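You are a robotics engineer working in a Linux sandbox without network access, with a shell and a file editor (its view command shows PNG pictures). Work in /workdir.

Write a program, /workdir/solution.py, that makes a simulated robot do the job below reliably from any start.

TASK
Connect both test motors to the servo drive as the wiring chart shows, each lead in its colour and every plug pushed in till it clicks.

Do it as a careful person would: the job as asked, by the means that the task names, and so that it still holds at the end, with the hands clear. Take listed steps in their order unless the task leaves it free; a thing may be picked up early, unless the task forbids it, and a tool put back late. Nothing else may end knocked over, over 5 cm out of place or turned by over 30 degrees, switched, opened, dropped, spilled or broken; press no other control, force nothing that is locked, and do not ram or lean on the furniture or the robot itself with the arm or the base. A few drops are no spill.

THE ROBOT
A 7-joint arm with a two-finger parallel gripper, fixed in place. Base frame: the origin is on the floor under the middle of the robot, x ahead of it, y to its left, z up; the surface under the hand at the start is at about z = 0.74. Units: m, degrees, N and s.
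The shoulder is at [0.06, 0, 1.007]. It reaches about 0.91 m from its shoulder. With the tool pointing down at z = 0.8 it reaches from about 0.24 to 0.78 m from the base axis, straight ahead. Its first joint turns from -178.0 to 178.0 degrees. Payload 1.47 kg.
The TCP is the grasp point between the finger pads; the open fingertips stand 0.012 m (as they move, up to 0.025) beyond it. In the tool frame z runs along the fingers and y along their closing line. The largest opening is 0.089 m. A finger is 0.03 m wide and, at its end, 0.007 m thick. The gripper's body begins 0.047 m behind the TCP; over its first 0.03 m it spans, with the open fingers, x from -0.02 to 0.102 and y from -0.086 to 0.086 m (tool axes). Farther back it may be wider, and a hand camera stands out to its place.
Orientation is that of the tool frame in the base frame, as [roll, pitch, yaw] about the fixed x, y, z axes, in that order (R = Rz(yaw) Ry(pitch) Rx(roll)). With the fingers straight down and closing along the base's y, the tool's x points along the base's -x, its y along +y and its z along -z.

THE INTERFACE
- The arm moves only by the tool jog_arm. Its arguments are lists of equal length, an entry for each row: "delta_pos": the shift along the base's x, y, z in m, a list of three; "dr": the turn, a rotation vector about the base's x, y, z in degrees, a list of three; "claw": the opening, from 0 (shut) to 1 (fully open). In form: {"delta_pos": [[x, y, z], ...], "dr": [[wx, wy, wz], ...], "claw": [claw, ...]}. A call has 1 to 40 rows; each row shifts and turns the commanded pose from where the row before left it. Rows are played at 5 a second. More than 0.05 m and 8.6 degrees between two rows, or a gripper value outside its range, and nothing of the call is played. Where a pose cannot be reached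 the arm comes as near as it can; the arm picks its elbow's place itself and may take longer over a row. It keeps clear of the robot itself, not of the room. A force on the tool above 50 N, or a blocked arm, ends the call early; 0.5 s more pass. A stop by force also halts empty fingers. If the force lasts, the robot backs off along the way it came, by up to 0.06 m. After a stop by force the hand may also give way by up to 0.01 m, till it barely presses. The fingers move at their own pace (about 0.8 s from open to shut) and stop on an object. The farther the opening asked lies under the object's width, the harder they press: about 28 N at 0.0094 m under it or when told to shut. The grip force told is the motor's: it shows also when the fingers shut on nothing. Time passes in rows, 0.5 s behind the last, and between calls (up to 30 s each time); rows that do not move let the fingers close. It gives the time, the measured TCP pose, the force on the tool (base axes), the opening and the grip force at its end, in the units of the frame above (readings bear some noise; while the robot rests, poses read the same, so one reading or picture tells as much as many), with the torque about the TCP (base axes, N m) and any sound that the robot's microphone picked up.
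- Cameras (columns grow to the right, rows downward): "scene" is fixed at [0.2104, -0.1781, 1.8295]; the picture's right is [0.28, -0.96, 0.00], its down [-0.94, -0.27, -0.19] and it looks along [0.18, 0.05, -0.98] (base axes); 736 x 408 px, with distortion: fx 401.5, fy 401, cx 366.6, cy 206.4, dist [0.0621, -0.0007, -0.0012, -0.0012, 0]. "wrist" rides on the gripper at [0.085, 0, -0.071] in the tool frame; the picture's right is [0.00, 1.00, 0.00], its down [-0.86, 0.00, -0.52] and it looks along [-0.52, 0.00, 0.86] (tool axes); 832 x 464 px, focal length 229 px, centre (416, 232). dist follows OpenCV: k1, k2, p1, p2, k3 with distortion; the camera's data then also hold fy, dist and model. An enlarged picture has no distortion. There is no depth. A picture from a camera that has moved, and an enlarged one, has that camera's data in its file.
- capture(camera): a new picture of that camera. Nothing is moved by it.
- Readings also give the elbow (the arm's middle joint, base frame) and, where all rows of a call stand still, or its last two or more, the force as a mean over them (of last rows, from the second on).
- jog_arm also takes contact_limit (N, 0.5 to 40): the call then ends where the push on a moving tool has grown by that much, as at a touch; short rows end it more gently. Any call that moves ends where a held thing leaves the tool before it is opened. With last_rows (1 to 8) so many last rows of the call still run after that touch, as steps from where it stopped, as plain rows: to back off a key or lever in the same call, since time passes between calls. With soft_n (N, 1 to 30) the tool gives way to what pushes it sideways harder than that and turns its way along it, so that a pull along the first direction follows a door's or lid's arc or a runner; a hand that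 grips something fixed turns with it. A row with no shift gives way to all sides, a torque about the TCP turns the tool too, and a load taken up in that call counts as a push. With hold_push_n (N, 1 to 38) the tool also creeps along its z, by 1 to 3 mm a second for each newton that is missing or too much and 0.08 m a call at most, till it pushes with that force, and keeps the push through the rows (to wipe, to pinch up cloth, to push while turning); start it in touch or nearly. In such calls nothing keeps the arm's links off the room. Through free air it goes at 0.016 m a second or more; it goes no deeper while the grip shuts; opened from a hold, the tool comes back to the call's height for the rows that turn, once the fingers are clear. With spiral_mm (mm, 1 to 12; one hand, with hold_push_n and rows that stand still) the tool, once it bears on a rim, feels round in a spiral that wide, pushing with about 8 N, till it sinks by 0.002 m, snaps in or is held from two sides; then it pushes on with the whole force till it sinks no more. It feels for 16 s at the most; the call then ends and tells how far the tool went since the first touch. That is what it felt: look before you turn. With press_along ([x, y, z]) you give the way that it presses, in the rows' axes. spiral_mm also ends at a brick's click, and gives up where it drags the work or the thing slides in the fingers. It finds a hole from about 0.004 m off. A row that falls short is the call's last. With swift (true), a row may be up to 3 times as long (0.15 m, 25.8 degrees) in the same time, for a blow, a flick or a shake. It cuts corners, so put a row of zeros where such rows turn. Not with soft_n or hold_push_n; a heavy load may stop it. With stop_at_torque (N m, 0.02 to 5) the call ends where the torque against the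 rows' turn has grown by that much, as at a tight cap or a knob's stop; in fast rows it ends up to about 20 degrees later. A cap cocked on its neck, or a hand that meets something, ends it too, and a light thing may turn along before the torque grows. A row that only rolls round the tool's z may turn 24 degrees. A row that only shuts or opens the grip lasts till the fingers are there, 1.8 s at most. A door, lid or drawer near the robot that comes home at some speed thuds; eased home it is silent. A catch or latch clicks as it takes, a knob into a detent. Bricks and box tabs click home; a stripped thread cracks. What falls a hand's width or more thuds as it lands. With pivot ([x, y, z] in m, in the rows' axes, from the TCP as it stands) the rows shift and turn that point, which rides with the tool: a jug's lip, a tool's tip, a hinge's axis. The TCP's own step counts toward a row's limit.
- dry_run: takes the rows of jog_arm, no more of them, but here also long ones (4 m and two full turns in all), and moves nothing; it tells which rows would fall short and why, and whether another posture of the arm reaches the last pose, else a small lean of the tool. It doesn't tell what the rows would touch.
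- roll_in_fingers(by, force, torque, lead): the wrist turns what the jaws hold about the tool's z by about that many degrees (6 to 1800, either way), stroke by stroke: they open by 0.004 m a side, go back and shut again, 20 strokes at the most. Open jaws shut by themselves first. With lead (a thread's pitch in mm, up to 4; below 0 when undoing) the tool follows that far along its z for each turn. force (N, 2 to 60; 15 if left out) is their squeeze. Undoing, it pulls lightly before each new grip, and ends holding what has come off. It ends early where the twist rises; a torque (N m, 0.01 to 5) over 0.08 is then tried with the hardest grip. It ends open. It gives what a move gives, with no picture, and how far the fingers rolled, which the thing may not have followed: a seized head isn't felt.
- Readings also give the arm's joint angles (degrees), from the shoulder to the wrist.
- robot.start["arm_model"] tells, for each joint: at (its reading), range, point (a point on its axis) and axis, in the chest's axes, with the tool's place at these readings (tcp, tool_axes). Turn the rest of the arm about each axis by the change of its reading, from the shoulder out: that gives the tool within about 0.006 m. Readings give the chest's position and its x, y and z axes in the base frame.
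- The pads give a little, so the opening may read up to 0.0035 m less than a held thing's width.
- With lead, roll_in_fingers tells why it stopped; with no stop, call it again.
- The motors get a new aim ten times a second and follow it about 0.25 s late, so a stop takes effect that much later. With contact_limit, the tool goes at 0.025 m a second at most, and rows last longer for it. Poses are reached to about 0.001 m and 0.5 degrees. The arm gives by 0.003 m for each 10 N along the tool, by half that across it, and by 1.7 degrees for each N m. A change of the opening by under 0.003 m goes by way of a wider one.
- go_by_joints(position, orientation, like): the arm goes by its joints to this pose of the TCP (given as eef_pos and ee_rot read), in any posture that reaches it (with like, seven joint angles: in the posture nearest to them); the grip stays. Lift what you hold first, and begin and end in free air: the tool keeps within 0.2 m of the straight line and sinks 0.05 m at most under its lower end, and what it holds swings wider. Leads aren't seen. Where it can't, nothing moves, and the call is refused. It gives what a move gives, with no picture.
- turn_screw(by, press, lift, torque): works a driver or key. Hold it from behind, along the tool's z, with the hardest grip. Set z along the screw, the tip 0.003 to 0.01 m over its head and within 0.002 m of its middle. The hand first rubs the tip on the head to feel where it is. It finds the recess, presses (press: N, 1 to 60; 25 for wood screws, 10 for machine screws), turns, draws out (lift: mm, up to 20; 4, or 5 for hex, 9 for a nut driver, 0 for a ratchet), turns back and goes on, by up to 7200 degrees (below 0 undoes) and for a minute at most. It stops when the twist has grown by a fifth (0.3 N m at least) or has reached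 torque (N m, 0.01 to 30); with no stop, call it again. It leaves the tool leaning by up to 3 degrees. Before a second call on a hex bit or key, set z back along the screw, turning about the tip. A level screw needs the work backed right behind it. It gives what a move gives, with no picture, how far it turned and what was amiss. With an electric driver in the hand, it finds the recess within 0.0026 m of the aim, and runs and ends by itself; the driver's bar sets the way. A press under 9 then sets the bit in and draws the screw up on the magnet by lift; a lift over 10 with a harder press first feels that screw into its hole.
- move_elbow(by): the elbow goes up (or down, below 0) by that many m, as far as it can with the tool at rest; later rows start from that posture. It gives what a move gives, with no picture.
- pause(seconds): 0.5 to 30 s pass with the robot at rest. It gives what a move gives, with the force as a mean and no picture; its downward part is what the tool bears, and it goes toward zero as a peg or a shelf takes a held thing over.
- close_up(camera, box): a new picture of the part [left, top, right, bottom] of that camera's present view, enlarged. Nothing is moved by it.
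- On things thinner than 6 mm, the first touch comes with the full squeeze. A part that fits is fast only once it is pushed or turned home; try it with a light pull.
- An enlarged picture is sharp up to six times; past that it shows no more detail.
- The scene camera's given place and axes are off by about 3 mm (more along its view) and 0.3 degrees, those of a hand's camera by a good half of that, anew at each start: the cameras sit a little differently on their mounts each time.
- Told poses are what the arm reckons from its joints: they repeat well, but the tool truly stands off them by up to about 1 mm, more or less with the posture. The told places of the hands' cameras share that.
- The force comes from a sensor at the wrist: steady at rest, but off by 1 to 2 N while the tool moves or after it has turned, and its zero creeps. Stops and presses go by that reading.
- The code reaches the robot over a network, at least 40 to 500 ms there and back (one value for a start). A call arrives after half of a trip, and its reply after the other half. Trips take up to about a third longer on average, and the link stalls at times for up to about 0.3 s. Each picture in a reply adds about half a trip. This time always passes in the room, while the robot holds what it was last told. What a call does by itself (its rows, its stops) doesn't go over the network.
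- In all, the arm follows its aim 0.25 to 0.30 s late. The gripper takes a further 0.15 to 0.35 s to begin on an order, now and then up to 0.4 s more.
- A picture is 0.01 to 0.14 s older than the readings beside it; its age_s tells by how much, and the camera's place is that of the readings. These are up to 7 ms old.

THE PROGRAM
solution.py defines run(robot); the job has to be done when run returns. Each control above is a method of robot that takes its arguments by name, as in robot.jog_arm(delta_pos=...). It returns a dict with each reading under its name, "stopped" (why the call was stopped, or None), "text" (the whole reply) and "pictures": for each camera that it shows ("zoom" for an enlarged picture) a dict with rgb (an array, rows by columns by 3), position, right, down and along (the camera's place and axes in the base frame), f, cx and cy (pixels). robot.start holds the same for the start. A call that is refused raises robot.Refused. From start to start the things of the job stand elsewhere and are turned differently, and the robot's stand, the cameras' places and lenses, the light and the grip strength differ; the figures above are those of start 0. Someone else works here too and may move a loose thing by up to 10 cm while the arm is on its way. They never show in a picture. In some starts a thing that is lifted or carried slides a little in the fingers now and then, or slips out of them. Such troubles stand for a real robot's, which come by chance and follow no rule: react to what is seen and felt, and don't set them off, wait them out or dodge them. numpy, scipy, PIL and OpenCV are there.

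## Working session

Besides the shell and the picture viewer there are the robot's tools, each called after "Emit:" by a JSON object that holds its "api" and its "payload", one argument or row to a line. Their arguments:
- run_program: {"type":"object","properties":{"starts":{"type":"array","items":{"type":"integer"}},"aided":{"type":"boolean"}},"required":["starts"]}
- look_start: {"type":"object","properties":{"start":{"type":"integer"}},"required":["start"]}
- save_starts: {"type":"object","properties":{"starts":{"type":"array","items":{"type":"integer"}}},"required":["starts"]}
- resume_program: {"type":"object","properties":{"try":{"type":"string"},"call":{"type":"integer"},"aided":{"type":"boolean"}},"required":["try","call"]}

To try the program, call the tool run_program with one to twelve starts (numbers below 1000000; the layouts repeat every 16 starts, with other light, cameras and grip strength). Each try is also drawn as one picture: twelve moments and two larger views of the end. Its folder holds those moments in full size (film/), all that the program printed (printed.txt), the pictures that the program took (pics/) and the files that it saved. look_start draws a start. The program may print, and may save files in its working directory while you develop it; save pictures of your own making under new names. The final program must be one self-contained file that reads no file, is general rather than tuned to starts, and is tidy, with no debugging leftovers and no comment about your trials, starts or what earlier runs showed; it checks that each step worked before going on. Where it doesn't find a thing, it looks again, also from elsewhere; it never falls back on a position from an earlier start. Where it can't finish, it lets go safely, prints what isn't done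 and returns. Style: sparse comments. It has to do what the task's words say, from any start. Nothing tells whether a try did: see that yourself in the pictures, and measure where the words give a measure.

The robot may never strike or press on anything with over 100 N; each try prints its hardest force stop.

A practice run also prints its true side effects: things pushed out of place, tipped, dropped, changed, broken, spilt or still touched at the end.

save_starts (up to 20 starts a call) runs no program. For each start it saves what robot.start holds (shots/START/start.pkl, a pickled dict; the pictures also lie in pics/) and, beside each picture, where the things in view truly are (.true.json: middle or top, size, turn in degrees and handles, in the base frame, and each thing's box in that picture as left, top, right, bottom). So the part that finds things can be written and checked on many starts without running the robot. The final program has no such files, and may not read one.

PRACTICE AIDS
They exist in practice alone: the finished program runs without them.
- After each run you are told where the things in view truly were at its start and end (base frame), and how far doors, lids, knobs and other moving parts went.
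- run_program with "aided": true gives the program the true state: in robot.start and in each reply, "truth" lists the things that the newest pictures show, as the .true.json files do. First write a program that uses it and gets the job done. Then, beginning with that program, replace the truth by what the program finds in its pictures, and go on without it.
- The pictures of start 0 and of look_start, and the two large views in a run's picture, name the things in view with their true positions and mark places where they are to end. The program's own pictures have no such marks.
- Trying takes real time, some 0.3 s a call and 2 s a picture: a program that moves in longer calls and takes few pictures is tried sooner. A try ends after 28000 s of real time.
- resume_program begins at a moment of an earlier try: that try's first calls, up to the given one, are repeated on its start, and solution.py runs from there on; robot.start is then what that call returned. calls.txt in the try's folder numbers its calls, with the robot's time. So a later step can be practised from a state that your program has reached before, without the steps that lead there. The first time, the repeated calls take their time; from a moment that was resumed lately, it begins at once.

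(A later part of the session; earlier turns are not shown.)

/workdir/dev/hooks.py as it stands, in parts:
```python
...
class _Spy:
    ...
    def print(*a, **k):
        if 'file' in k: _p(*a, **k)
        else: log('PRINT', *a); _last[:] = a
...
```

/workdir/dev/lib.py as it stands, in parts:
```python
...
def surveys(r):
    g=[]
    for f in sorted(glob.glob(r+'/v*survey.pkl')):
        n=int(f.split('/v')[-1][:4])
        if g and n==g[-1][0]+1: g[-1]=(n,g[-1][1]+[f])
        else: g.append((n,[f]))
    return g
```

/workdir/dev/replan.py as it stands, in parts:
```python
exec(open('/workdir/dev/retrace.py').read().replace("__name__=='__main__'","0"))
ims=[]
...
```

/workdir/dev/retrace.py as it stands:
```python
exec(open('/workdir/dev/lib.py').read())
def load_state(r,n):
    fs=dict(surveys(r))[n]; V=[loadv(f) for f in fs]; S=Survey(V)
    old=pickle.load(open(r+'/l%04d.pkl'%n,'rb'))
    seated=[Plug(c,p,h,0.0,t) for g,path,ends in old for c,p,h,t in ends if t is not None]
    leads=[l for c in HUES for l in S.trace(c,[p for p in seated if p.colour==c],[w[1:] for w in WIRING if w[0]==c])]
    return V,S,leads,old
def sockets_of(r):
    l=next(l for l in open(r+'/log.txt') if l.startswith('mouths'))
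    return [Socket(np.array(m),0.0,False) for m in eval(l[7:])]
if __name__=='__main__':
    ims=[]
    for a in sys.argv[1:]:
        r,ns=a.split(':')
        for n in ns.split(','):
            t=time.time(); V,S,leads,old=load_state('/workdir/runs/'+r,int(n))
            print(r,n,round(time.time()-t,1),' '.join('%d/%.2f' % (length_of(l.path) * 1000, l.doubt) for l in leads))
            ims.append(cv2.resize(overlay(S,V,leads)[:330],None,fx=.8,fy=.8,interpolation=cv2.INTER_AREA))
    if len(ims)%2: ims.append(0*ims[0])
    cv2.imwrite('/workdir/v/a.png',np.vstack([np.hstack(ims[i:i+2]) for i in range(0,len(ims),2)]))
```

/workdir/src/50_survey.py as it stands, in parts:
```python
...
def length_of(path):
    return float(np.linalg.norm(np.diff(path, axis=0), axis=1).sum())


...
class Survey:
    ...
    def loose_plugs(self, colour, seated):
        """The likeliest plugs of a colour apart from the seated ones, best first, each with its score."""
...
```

View /workdir/v/a.png

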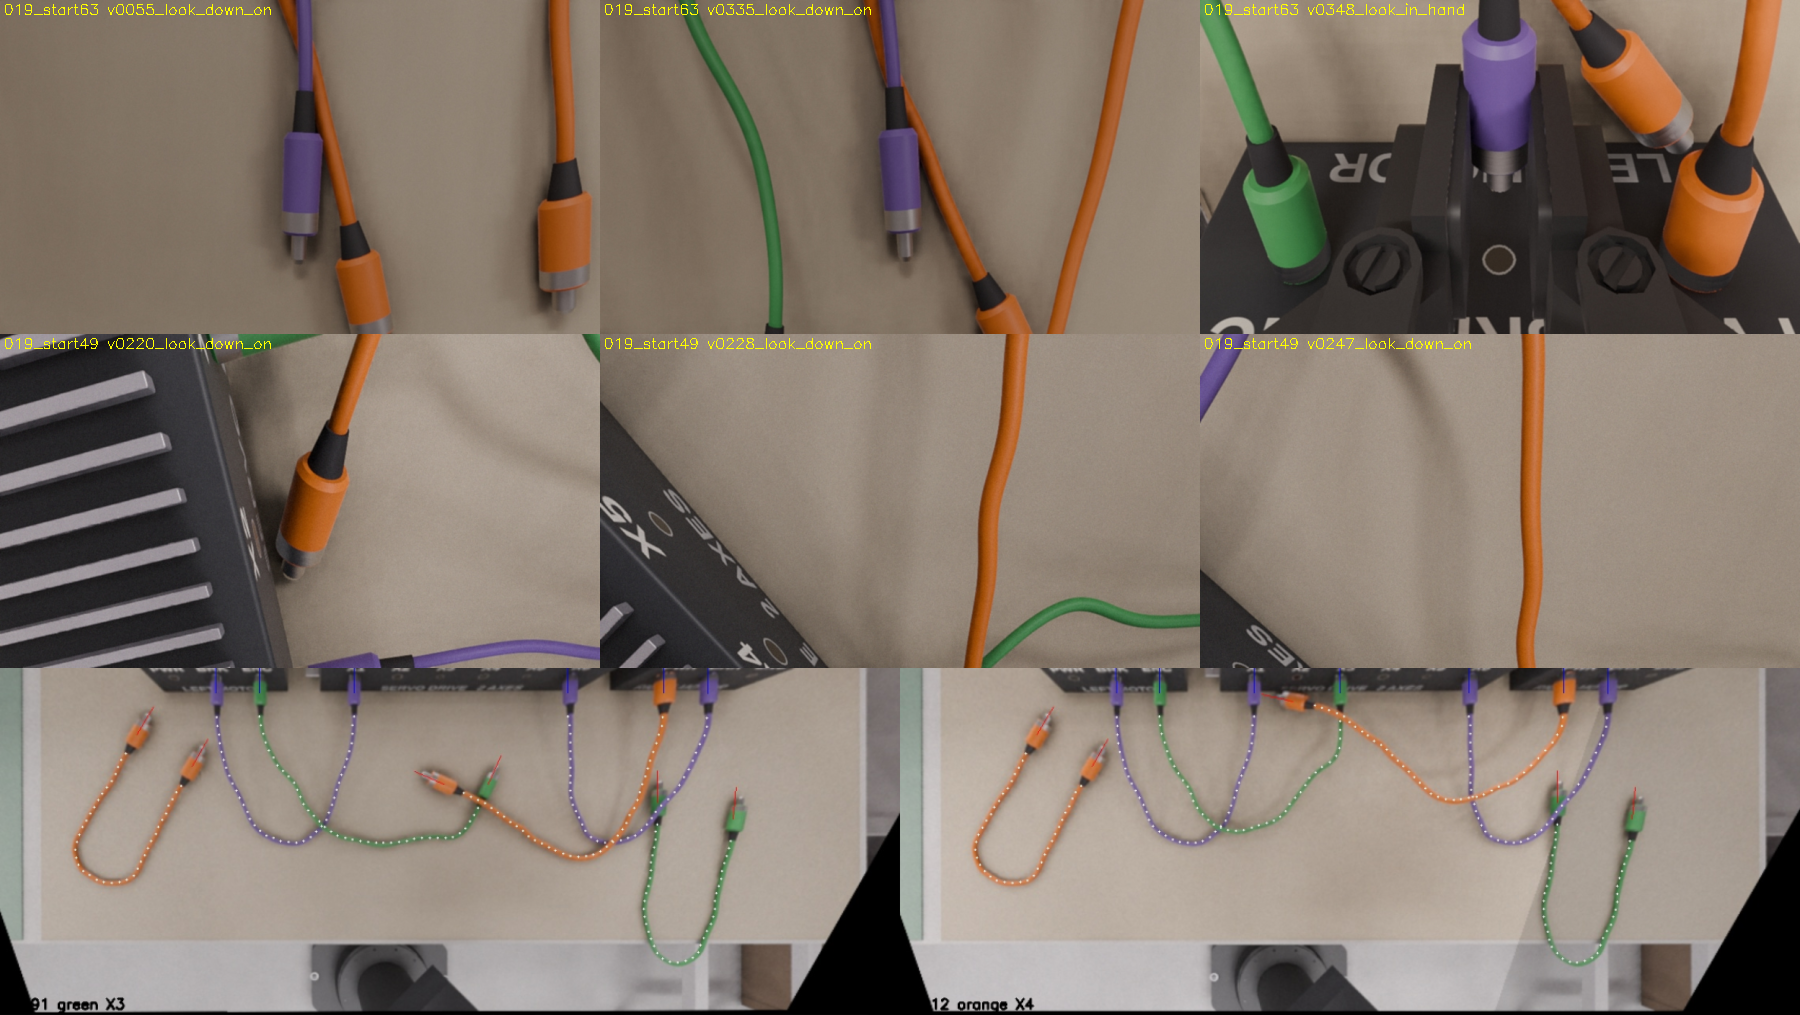

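```bash
cd /workdir && cat src/10_view.py | sed -n 1,128p | grep -v "^$" | sed -n '1,200p' | awk '/class View/,0' | head -60; cat > dev/cand.py <<'E'
exec(open('/workdir/dev/retrace.py').read().replace("__name__=='__main__'","0"))
r,colour=sys.argv[1:3]; r='/workdir/runs/'+r
for n in sys.argv[3].split(','):
    n=min(dict(surveys(r)),key=lambda k:abs(k-int(n)))
    V,S,leads,old=load_state(r,n)
    seated=[p for l in leads for p in l.seated if p.colour==colour]
    print(n,[(p.centre[:2].round(3).tolist(),int(p.heading),round(float(s),2)) for p,s in S.loose_plugs(colour,seated)[:5]])
    print('   chosen',[([(p.centre[:2].round(3).tolist(),int(p.heading)) for p in l.ends if p.terminal is None],round(length_of(l.path),3),round(l.doubt,2)) for l in leads if l.ends[0].colour==colour])
E
python3 dev/cand.py 019_start63 purple 362,401,441,498,605,682,730
```

```text
class View:
    def __init__(self, picture, turn=np.eye(3), origin=np.zeros(3)):
        self.rgb = np.ascontiguousarray(picture["rgb"], np.float32)
        self.grey = self.rgb.mean(2)
        self.position = turn.T @ (np.asarray(picture["position"]) - origin)
        axes = np.array([picture[k] for k in ("right", "down", "along")]) @ turn
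        f = picture["f"]
        self.matrix = np.array([[f, 0, picture["cx"] - 0.5], [0, f, picture["cy"] - 0.5], [0, 0, 1]]) @ axes
    @cached_property
    def colours(self):
        """Colour scores against the picture's own light background."""
        coarse = cv2.resize(self.rgb, None, fx=0.125, fy=0.125, interpolation=cv2.INTER_AREA).reshape(-1, 3)
        light = coarse.min(1) > 0.7 * np.percentile(coarse.min(1), 90)
        return colour_scores(cv2.GaussianBlur(self.rgb, (0, 0), 0.6), np.median(chroma(coarse[light]), 0))
    @cached_property
    def dark(self):
        """Near 1 on black things."""
        level = cv2.GaussianBlur(self.rgb, (0, 0), 0.6).max(2) / np.percentile(self.grey, 85)
        return np.clip((0.68 - level) / 0.2, 0, 1) * np.clip(1.6 - 3 * np.max(list(self.colours.values()), 0), 0, 1)
    def project(self, places):
        q = (np.asarray(places) - self.position) @ self.matrix.T
        return q[..., :2] / q[..., 2:]
    def at_height(self, pixels, z):
        rays = np.c_[pixels, np.ones(len(pixels))] @ np.linalg.inv(self.matrix).T
        rays = rays[rays[:, 2] < -0.05]
        return self.position + rays * ((z - self.position[2]) / rays[:, 2:])
    def places_of(self, colour, z):
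        """Where things of this colour lie, taken to be at this height."""
        mask = cv2.erode((self.colours[colour] > 0.5).astype(np.uint8), np.ones((3, 3), np.uint8))[::2, ::2]
        return self.at_height(2.0 * np.argwhere(mask)[:, ::-1], z)
    def flatten(self, image, sheet, outside=0.0):
        """The image as it falls on the sheet."""
        h = self.matrix @ np.array([sheet.across * sheet.pitch, sheet.down * sheet.pitch,
                                    sheet.corner - self.position]).T
        flat = cv2.warpPerspective(image, h, sheet.size, flags=cv2.INTER_LINEAR | cv2.WARP_INVERSE_MAP,
                                   borderValue=(outside,) * 3)
        flat[np.add.outer(np.arange(sheet.size[1]) * h[2, 1], np.arange(sheet.size[0]) * h[2, 0]) < -h[2, 2]] = outside
        return flat
def meeting_point(places, directions):
    """The point nearest to several lines."""
    across = [np.eye(3) - np.outer(unit(d), unit(d)) for d in directions]
    return np.linalg.solve(sum(across), sum(a @ p for a, p in zip(across, places)))
def peaks(score, spacing, floor):
    """Pixels of the local maxima, best first."""
    score = score.copy()
    while True:
        _, value, _, pixel = cv2.minMaxLoc(score)
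        if value < floor:
            return
        yield np.array(pixel), value
        cv2.circle(score, pixel, int(spacing), floor - 1.0, -1)
def routes(cost, ends):
    """For each pair of end pixels, the cost and the pixels of the cheapest way between them."""
    rows, columns = cost.shape
    index = np.arange(cost.size).reshape(cost.shape)
    pairs = ((index[:, :-1], index[:, 1:], 1.0), (index[:-1], index[1:], 1.0),
             (index[:-1, :-1], index[1:, 1:], 1.414), (index[:-1, 1:], index[1:, :-1], 1.414))
    first = np.concatenate([a.ravel() for a, _, _ in pairs])
    second = np.concatenate([b.ravel() for _, b, _ in pairs])
    length = np.concatenate([np.full(a.size, k) for a, _, k in pairs])
362 [([-0.182, 0.184], -12, 1.54), ([-0.22, 0.201], 144, 1.23), ([-0.184, 0.188], 138, 1.21), ([-0.046, -0.327], -168, 1.16), ([-0.196, 0.166], 156, 1.09)]
   chosen [([([-0.22, 0.201], 144)], 0.178, np.float64(0.73)), ([], 0.384, np.float64(0.11))]
401 [([-0.148, 0.221], 6, 1.51), ([-0.046, -0.327], -168, 1.19), ([-0.046, -0.154], -168, 1.1), ([-0.153, 0.221], 174, 1.08), ([-0.046, 0.12], -174, 1.05)]
   chosen [([([-0.202, 0.228], 114)], 0.177, np.float64(0.91)), ([], 0.386, np.float64(0.12))]
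441 [([-0.142, 0.204], -6, 1.54), ([-0.142, 0.204], -168, 1.31), ([-0.046, -0.324], -168, 1.18), ([-0.151, 0.156], -42, 1.16), ([-0.046, -0.153], -168, 1.15)]
   chosen [([([-0.151, 0.156], -42)], 0.358, np.float64(0.69)), ([], 0.384, np.float64(0.11))]
498 [([-0.135, 0.196], 0, 1.32), ([-0.145, 0.198], -150, 1.22), ([-0.046, -0.326], -168, 1.22), ([-0.153, 0.153], -36, 1.08), ([-0.046, -0.153], -168, 1.07)]
   chosen [([([-0.153, 0.153], -36)], 0.355, np.float64(0.81)), ([], 0.384, np.float64(0.15))]
604 [([-0.126, 0.108], -18, 1.3), ([-0.046, -0.322], -168, 1.19), ([-0.124, 0.136], -12, 1.1), ([-0.135, 0.108], -96, 1.1), ([-0.133, 0.142], 114, 1.09)]
   chosen [([([-0.126, 0.108], -18)], 0.203, np.float64(0.81)), ([], 0.381, np.float64(0.16))]
682 [([-0.154, 0.157], 84, 1.37), ([-0.157, 0.154], 114, 1.32), ([-0.126, 0.109], -18, 1.27), ([-0.135, 0.12], -48, 1.21), ([-0.046, -0.326], -168, 1.2)]
   chosen [([([-0.154, 0.157], 84)], 0.135, np.float64(0.71)), ([], 0.384, np.float64(0.1))]
731 [([-0.15, 0.162], 72, 1.6), ([-0.12, 0.148], -24, 1.42), ([-0.16, 0.138], -144, 1.27), ([-0.154, 0.156], 108, 1.26), ([-0.16, 0.121], -102, 1.23)]
   chosen [([([-0.15, 0.162], 72)], 0.139, np.float64(0.58)), ([], 0.378, np.float64(0.13))]
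```

```bash
cd /workdir && wc -l src/* && cat src/00_head.py src/10_view.py src/20_arm.py
```

```text
   86 src/00_head.py
  128 src/10_view.py
  183 src/20_arm.py
  125 src/30_rig.py
  103 src/40_plug.py
  188 src/50_survey.py
  284 src/60_plan.py
  468 src/70_job.py
   10 src/90_run.py
 1575 total
"""Wires two test motors to a servo drive as the chart behind them shows.

Once the rig is found, all places are in the bench frame: its origin is on the
floor under the middle of the drive's front, x points into the sockets, y to
the left and z up.
"""
import itertools
from collections import defaultdict
from contextlib import suppress
from dataclasses import dataclass
from functools import cache, cached_property

import cv2
import numpy as np
from scipy import ndimage, optimize, sparse
from scipy.sparse.csgraph import dijkstra
from scipy.spatial.distance import cdist, pdist
from scipy.spatial.transform import Rotation

TABLE = 0.74
UP = np.array([0.0, 0.0, 1.0])
SHOULDER = np.array([0.06, 0.0, 1.007])
REACH = 0.712
FULL_OPENING = 0.089
FINGERTIP = 0.025
CARRY_Z = TABLE + 0.085
CLEAR_Z = TABLE + 0.15

# log(R/G) and log(B/G), measured from the bench top's.
HUES = {"orange": (0.44, -0.56), "purple": (0.08, 0.55), "green": (-0.57, -0.32)}
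BODY_RADIUS = {"orange": 0.0085, "purple": 0.0065, "green": 0.0065}
CABLE_RADIUS = {"orange": 0.003, "purple": 0.0024, "green": 0.0024}
STIFFNESS = {"orange": 0.7, "purple": 0.33, "green": 0.33}  # in units of a plug's friction on the bench
CABLE_LENGTH = 0.377
LINK = 0.005
JOINTS = 17
# Stations along a plug, from its middle.
BOOT_END, BODY_REAR, COLLAR, BODY_FRONT, PIN_TIP = -0.028, -0.016, 0.0094, 0.0175, 0.028
GRIP_STATIONS = (-0.006, -0.003, -0.01, -0.014)
# Ways to a grip: its station, the one at which the fingers come down, and their share of the opening there.
DIRECT_WAYS = [(station, station, 1.0) for station in GRIP_STATIONS]
SLIDING_WAYS = [(-0.013, -0.021, 1.0), (-0.006, 0.004, 1.0), (-0.013, -0.027, 1.0), (-0.006, 0.014, 1.0),
                (-0.006, 0.025, 1.0), (-0.006, 0.037, 0.6), (-0.006, 0.048, 0.15)]
PINCH_OPENING = 0.014
SOCKET_HEIGHT = 0.042
RING_RADII = (0.00375, 0.00515)
TERMINALS = ["left PWR", "left BRK", "left ENC", "X1", "X2", "X3", "X4", "X5", "X6",
             "right PWR", "right BRK", "right ENC"]
DRIVE = range(3, 9)


class Trouble(Exception):
    """A step that did not work."""


def unit(v):
    return np.asarray(v, float) / np.linalg.norm(v)


def wrap(degrees):
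    return (degrees + 180.0) % 360.0 - 180.0


def bearing(v):
    return float(np.degrees(np.arctan2(v[1], v[0])))


def facing_rig(heading):
    """Of the two ways to set the fingers along a line, the one that keeps the camera away from the rig."""
    return heading if abs(heading) <= 100 else wrap(heading + 180)


def frame(heading, rise=0.0):
    """Columns: forward, left and up of something that points this way."""
    h, r = np.radians(heading), np.radians(rise)
    ch, sh, cr, sr = np.cos(h), np.sin(h), np.cos(r), np.sin(r)
    return np.array([[ch * cr, -sh, -ch * sr], [sh * cr, ch, -sh * sr], [sr, 0.0, cr]])


def sample(image, pixels):
    pixels = np.asarray(pixels, np.float32)
    rows = pixels.reshape(len(pixels), -1, 2)
    parts = [cv2.remap(image, rows[i:i + 30000], None, cv2.INTER_LINEAR) for i in range(0, len(rows), 30000)]
    return np.concatenate(parts).reshape(pixels.shape[:-1])


# ---------------------------------------------------------------- pictures

def chroma(rgb):
    logs = np.log(np.asarray(rgb, np.float32) + 14.0)
    return np.stack([logs[..., 0] - logs[..., 1], logs[..., 2] - logs[..., 1]], -1)


def colour_scores(rgb, neutral):
    """For each lead colour a map that is near 1 on it and near 0 elsewhere."""
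    c = chroma(rgb) - np.float32(neutral)
    scores = {}
    for name, (a, b) in HUES.items():
        along = c[..., 0] * a + c[..., 1] * b
        across = np.abs(c[..., 0] * b - c[..., 1] * a)
        scores[name] = np.clip((along - 0.7 * across) / (a * a + b * b), 0, 1)
    return scores


@dataclass
class Sheet:
    """A raster laid on a plane in space."""
    corner: np.ndarray
    across: np.ndarray
    down: np.ndarray
    size: tuple
    pitch: float

    @classmethod
    def spanning(cls, origin, across, down, columns, rows, pitch):
        corner = np.asarray(origin) + across * columns[0] + down * rows[0]
        size = (round((columns[1] - columns[0]) / pitch), round((rows[1] - rows[0]) / pitch))
        return cls(corner, across, down, size, pitch)

    def place(self, pixels):
        return self.corner + np.asarray(pixels) @ np.array([self.across, self.down]) * self.pitch

    def pixel(self, places):
        return (np.asarray(places) - self.corner) @ np.array([self.across, self.down]).T / self.pitch


class View:
    def __init__(self, picture, turn=np.eye(3), origin=np.zeros(3)):
        self.rgb = np.ascontiguousarray(picture["rgb"], np.float32)
        self.grey = self.rgb.mean(2)
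        self.position = turn.T @ (np.asarray(picture["position"]) - origin)
        axes = np.array([picture[k] for k in ("right", "down", "along")]) @ turn
        f = picture["f"]
        self.matrix = np.array([[f, 0, picture["cx"] - 0.5], [0, f, picture["cy"] - 0.5], [0, 0, 1]]) @ axes

    @cached_property
    def colours(self):
        """Colour scores against the picture's own light background."""
        coarse = cv2.resize(self.rgb, None, fx=0.125, fy=0.125, interpolation=cv2.INTER_AREA).reshape(-1, 3)
        light = coarse.min(1) > 0.7 * np.percentile(coarse.min(1), 90)
        return colour_scores(cv2.GaussianBlur(self.rgb, (0, 0), 0.6), np.median(chroma(coarse[light]), 0))

    @cached_property
    def dark(self):
        """Near 1 on black things."""
        level = cv2.GaussianBlur(self.rgb, (0, 0), 0.6).max(2) / np.percentile(self.grey, 85)
        return np.clip((0.68 - level) / 0.2, 0, 1) * np.clip(1.6 - 3 * np.max(list(self.colours.values()), 0), 0, 1)

    def project(self, places):
        q = (np.asarray(places) - self.position) @ self.matrix.T
        return q[..., :2] / q[..., 2:]

    def at_height(self, pixels, z):
        rays = np.c_[pixels, np.ones(len(pixels))] @ np.linalg.inv(self.matrix).T
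        rays = rays[rays[:, 2] < -0.05]
        return self.position + rays * ((z - self.position[2]) / rays[:, 2:])

    def places_of(self, colour, z):
        """Where things of this colour lie, taken to be at this height."""
        mask = cv2.erode((self.colours[colour] > 0.5).astype(np.uint8), np.ones((3, 3), np.uint8))[::2, ::2]
        return self.at_height(2.0 * np.argwhere(mask)[:, ::-1], z)

    def flatten(self, image, sheet, outside=0.0):
        """The image as it falls on the sheet."""
        h = self.matrix @ np.array([sheet.across * sheet.pitch, sheet.down * sheet.pitch,
                                    sheet.corner - self.position]).T
        flat = cv2.warpPerspective(image, h, sheet.size, flags=cv2.INTER_LINEAR | cv2.WARP_INVERSE_MAP,
                                   borderValue=(outside,) * 3)
        flat[np.add.outer(np.arange(sheet.size[1]) * h[2, 1], np.arange(sheet.size[0]) * h[2, 0]) < -h[2, 2]] = outside
        return flat


def meeting_point(places, directions):
    """The point nearest to several lines."""
    across = [np.eye(3) - np.outer(unit(d), unit(d)) for d in directions]
    return np.linalg.solve(sum(across), sum(a @ p for a, p in zip(across, places)))


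def peaks(score, spacing, floor):
    """Pixels of the local maxima, best first."""
    score = score.copy()
    while True:
        _, value, _, pixel = cv2.minMaxLoc(score)
        if value < floor:
            return
        yield np.array(pixel), value
        cv2.circle(score, pixel, int(spacing), floor - 1.0, -1)


def routes(cost, ends):
    """For each pair of end pixels, the cost and the pixels of the cheapest way between them."""
    rows, columns = cost.shape
    index = np.arange(cost.size).reshape(cost.shape)
    pairs = ((index[:, :-1], index[:, 1:], 1.0), (index[:-1], index[1:], 1.0),
             (index[:-1, :-1], index[1:, 1:], 1.414), (index[:-1, 1:], index[1:, :-1], 1.414))
    first = np.concatenate([a.ravel() for a, _, _ in pairs])
    second = np.concatenate([b.ravel() for _, b, _ in pairs])
    length = np.concatenate([np.full(a.size, k) for a, _, k in pairs])
    graph = sparse.csr_matrix((length * (cost.flat[first] + cost.flat[second]) / 2, (first, second)),
                              shape=(cost.size, cost.size))
    nodes = [index[row, column] for column, row in np.clip(np.round(ends), 0, [columns - 1, rows - 1]).astype(int)]
    distance, before = dijkstra(graph, directed=False, indices=nodes[:-1], return_predecessors=True)
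    found = {}
    for i, j in itertools.combinations(range(len(nodes)), 2):
        way = [nodes[j]]
        while way[-1] != nodes[i]:
            way.append(before[i, way[-1]])
        found[i, j] = (distance[i, nodes[j]], np.array(np.divmod(way[::-1], columns))[::-1].T)
    return found


PAIRINGS = (((0, 1), (2, 3)), ((0, 2), (1, 3)), ((0, 3), (1, 2)))


# ---------------------------------------------------------------- the arm

TOOL_IN_HAND = np.diag([-1.0, 1.0, -1.0])
CAMERA = np.array([-0.085, 0.0, 0.071])
SIGHT = unit(np.array([0.015, 0.0, -0.02]) - CAMERA)  # toward a held plug


class Arm:
    """Moves and looks in the bench frame. A hand frame is forward, left, up, with the camera behind."""

    def __init__(self, robot):
        self.robot = robot
        self.turn, self.origin = np.eye(3), np.zeros(3)
        self.camera_shift = np.zeros(3)
        self.reading = robot.start
        self.sounds = ""
        self.opening = min(self.width, FULL_OPENING)
        self.aim, self.aim_hand = self.position, self.hand

    @property
    def position(self):
        return self.turn.T @ (np.array(self.reading["eef_pos"]) - self.origin)

    @property
    def hand(self):
        tool = Rotation.from_euler("xyz", self.reading["ee_rot"], degrees=True).as_matrix()
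        return self.turn.T @ tool @ TOOL_IN_HAND

    @property
    def width(self):
        return self.reading["grip_width"]

    @property
    def force(self):
        return self.turn.T @ np.array(self.reading["contact_force"])

    @property
    def fell_short(self):
        return "out of reach" in self.reading["text"]

    @property
    def shoulder(self):
        return self.turn.T @ (SHOULDER - self.origin)

    @property
    def side(self):
        """1 if the wrist is wound for work on the left, -1 for the right."""
        return 1 if self.reading["joint angles"][6] < 0 else -1

    def rebase(self, origin, heading):
        turn, origin = frame(heading), np.array([origin[0], origin[1], 0.0])
        self.aim, self.aim_hand = turn.T @ (self.aim - origin), turn.T @ self.aim_hand
        self.origin, self.turn = self.origin + self.turn @ origin, self.turn @ turn

    def _rows(self, poses, step, turn_step):
        shifts, turns = [], []
        position, hand = self.aim, self.aim_hand
        for goal, goal_hand in poses:
            shift = self.turn @ (np.asarray(goal) - position)
            turn = self.turn @ Rotation.from_matrix(goal_hand @ hand.T).as_rotvec(degrees=True)
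            count = int(max(np.linalg.norm(shift) / step, np.linalg.norm(turn) / turn_step)) + 1
            shifts += [(shift / count).tolist()] * count
            turns += [(turn / count).tolist()] * count
            position, hand = np.asarray(goal), goal_hand
        return shifts, turns

    def can_follow(self, poses):
        shifts, turns = self._rows(poses, 0.3, 45.0)
        reply = self.robot.dry_run(delta_pos=shifts, dr=turns, claw=[self.opening / FULL_OPENING] * len(shifts))
        return "fall short" not in reply["text"]

    def move(self, goal=None, hand=None, opening=None, step=0.04, limit=None, free=True):
        """A straight move, ended by a push of limit newtons. True if it ran to its end."""
        goal = self.aim if goal is None else np.array(goal, float)
        hand = self.aim_hand if hand is None else hand
        if opening is not None:
            self.opening = opening
        shifts, turns = self._rows([(goal, hand)], step, 8.0)
        guard = {} if limit is None else {"contact_limit": limit}
        for i in range(0, len(shifts), 40):
            rows = shifts[i:i + 40]
            self.reading = self.robot.jog_arm(delta_pos=rows, dr=turns[i:i + 40],
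                                              claw=[self.opening / FULL_OPENING] * len(rows), **guard)
            self.sounds += "".join(line for line in self.reading["text"].splitlines() if line.startswith("heard"))
            if self.fell_short:
                self.aim, self.aim_hand = self.position, self.hand
                return False
            if self.reading["stopped"]:
                way = (goal - self.aim) / max(np.linalg.norm(goal - self.aim), 1e-6)
                self.aim = self.aim + way * (way @ (self.position - self.aim))
                self.aim_hand = self.hand if np.linalg.norm(np.sum(turns, 0)) > 1.0 else hand
                return False
        self.aim, self.aim_hand = goal, hand
        if free:
            self._track()
        return True

    def _track(self):
        """Rows count from the commanded pose, which is never told: follow it by the readings in free air."""
        miss = self.position - self.aim
        twist = Rotation.from_matrix(self.hand @ self.aim_hand.T).as_rotvec()
        gain = 1.0 if np.linalg.norm(miss) > 0.002 or np.linalg.norm(twist) > 0.015 else 0.25
        self.aim = self.aim + gain * miss
        self.aim_hand = Rotation.from_rotvec(gain * twist).as_matrix() @ self.aim_hand

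    def grip(self, opening):
        self.move(opening=opening, free=False)

    def heard(self, *names):
        return any(name in self.sounds for name in names)

    def rise(self, z):
        if self.aim[2] < z - 0.002:
            self.move([*self.aim[:2], z], step=0.025)

    def wind(self, side, heading=0.0, afresh=False):
        """Winds the wrist for one side, with the elbow out to the other, where it spares the last joint."""
        joints = self.reading["joint angles"]
        if side == self.side and joints[1] > 10 and 15 < joints[2] * side < 130 and not afresh:
            return
        home = self.shoulder + 0.43 * frame(heading)[:, 0]
        self.rise(TABLE + 0.17)
        swing = wrap(heading - bearing(self.aim - self.shoulder))
        if np.linalg.norm(self.aim - home) > 0.03 and abs(swing) < 70:
            self.move(home, frame(swing) @ self.aim_hand)
        tool = self.turn @ frame(heading + 18 * side) @ TOOL_IN_HAND
        base = heading + bearing(self.turn[:, 0])
        for goal in home + np.outer((0.0, -0.02, 0.02, -0.04, 0.04, -0.06, 0.06), UP):
            with suppress(self.robot.Refused):
                self.reading = self.robot.go_by_joints(
                    position=(self.turn @ goal + self.origin).tolist(),
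                    orientation=Rotation.from_matrix(tool).as_euler("xyz", degrees=True).tolist(),
                    like=[base - 80 * side, 36, 95 * side, 115, -35 * side, 75, -172 * side])
                self.aim, self.aim_hand = goal, frame(heading + 18 * side)
                self._track()
                return
            log('   refused')  # DEV
        raise Trouble("the arm found no way to another posture")

    def look(self, centre=(416, 232), zoom=1.0):
        """A picture from the hand, enlarged about a pixel of the whole view."""
        half = np.array([416.0, 232.0]) / zoom
        centre = np.clip(centre, half, np.array([832, 464]) - half)
        box = np.round(np.r_[centre - half, centre + half]).astype(int).tolist()
        view = View(self.robot.close_up(camera="wrist", box=box)["pictures"]["zoom"], self.turn, self.origin)
        view.position = view.position + self.hand @ self.camera_shift
        return view

    def pixel_of(self, place):
        """Roughly where a place shows in the hand camera's whole view."""
        ray = self.hand.T @ (np.asarray(place) - self.position) - CAMERA
        depth = ray @ [0.517, 0, -0.856]
        return np.array([416 + 229 * ray[1] / depth, 232 + 229 * (ray @ [0.856, 0, 0.517]) / depth])

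    def look_at(self, place, zoom):
        return self.look(self.pixel_of(place), zoom)

    def calibrate(self):
        """Finds how the camera sits on its mount from the corners of the open fingertips."""
        self.camera_shift = np.zeros(3)
        view = self.look((416, 272), 3.0)
        ahead, left, up = self.hand.T
        corners, rays = [], []
        for side in (1, -1):
            corner = self.position - 0.0157 * ahead + side * (self.width / 2 + 0.007) * left - 0.0094 * up
            sheet = Sheet.spanning(corner, -side * left, up, (-0.008, 0.014), (-0.011, 0.02), 0.0001)
            flat = cv2.GaussianBlur(np.log(view.flatten(view.rgb.max(2), sheet) + 20), (0, 0), 2.0)
            drop_up, drop_in = (np.clip(-g, 0, None) for g in np.gradient(flat))
            score = np.sqrt(np.abs(cv2.blur(drop_up, (36, 1), anchor=(0, 0))[:-100, 10:-50]
                                   * cv2.blur(drop_in, (1, 80), anchor=(0, 0))[20:-80, :-60]))
            _, value, _, pixel = cv2.minMaxLoc(score)
            if value < 0.04:
                raise Trouble("the fingertips do not stand out in the picture")
            corners.append(corner)
            rays.append(sheet.place(pixel) - view.position)
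            log('corner', value, self.hand.T @ (sheet.place(pixel) - corner))  # DEV
        camera = meeting_point(corners, rays)
        if np.linalg.norm(np.cross(corners[0] - camera, unit(rays[0]))) > 0.001:
            raise Trouble("the fingertips were not made out")
        self.camera_shift = self.hand.T @ (camera - view.position)
        log('shift', self.camera_shift)  # DEV
```

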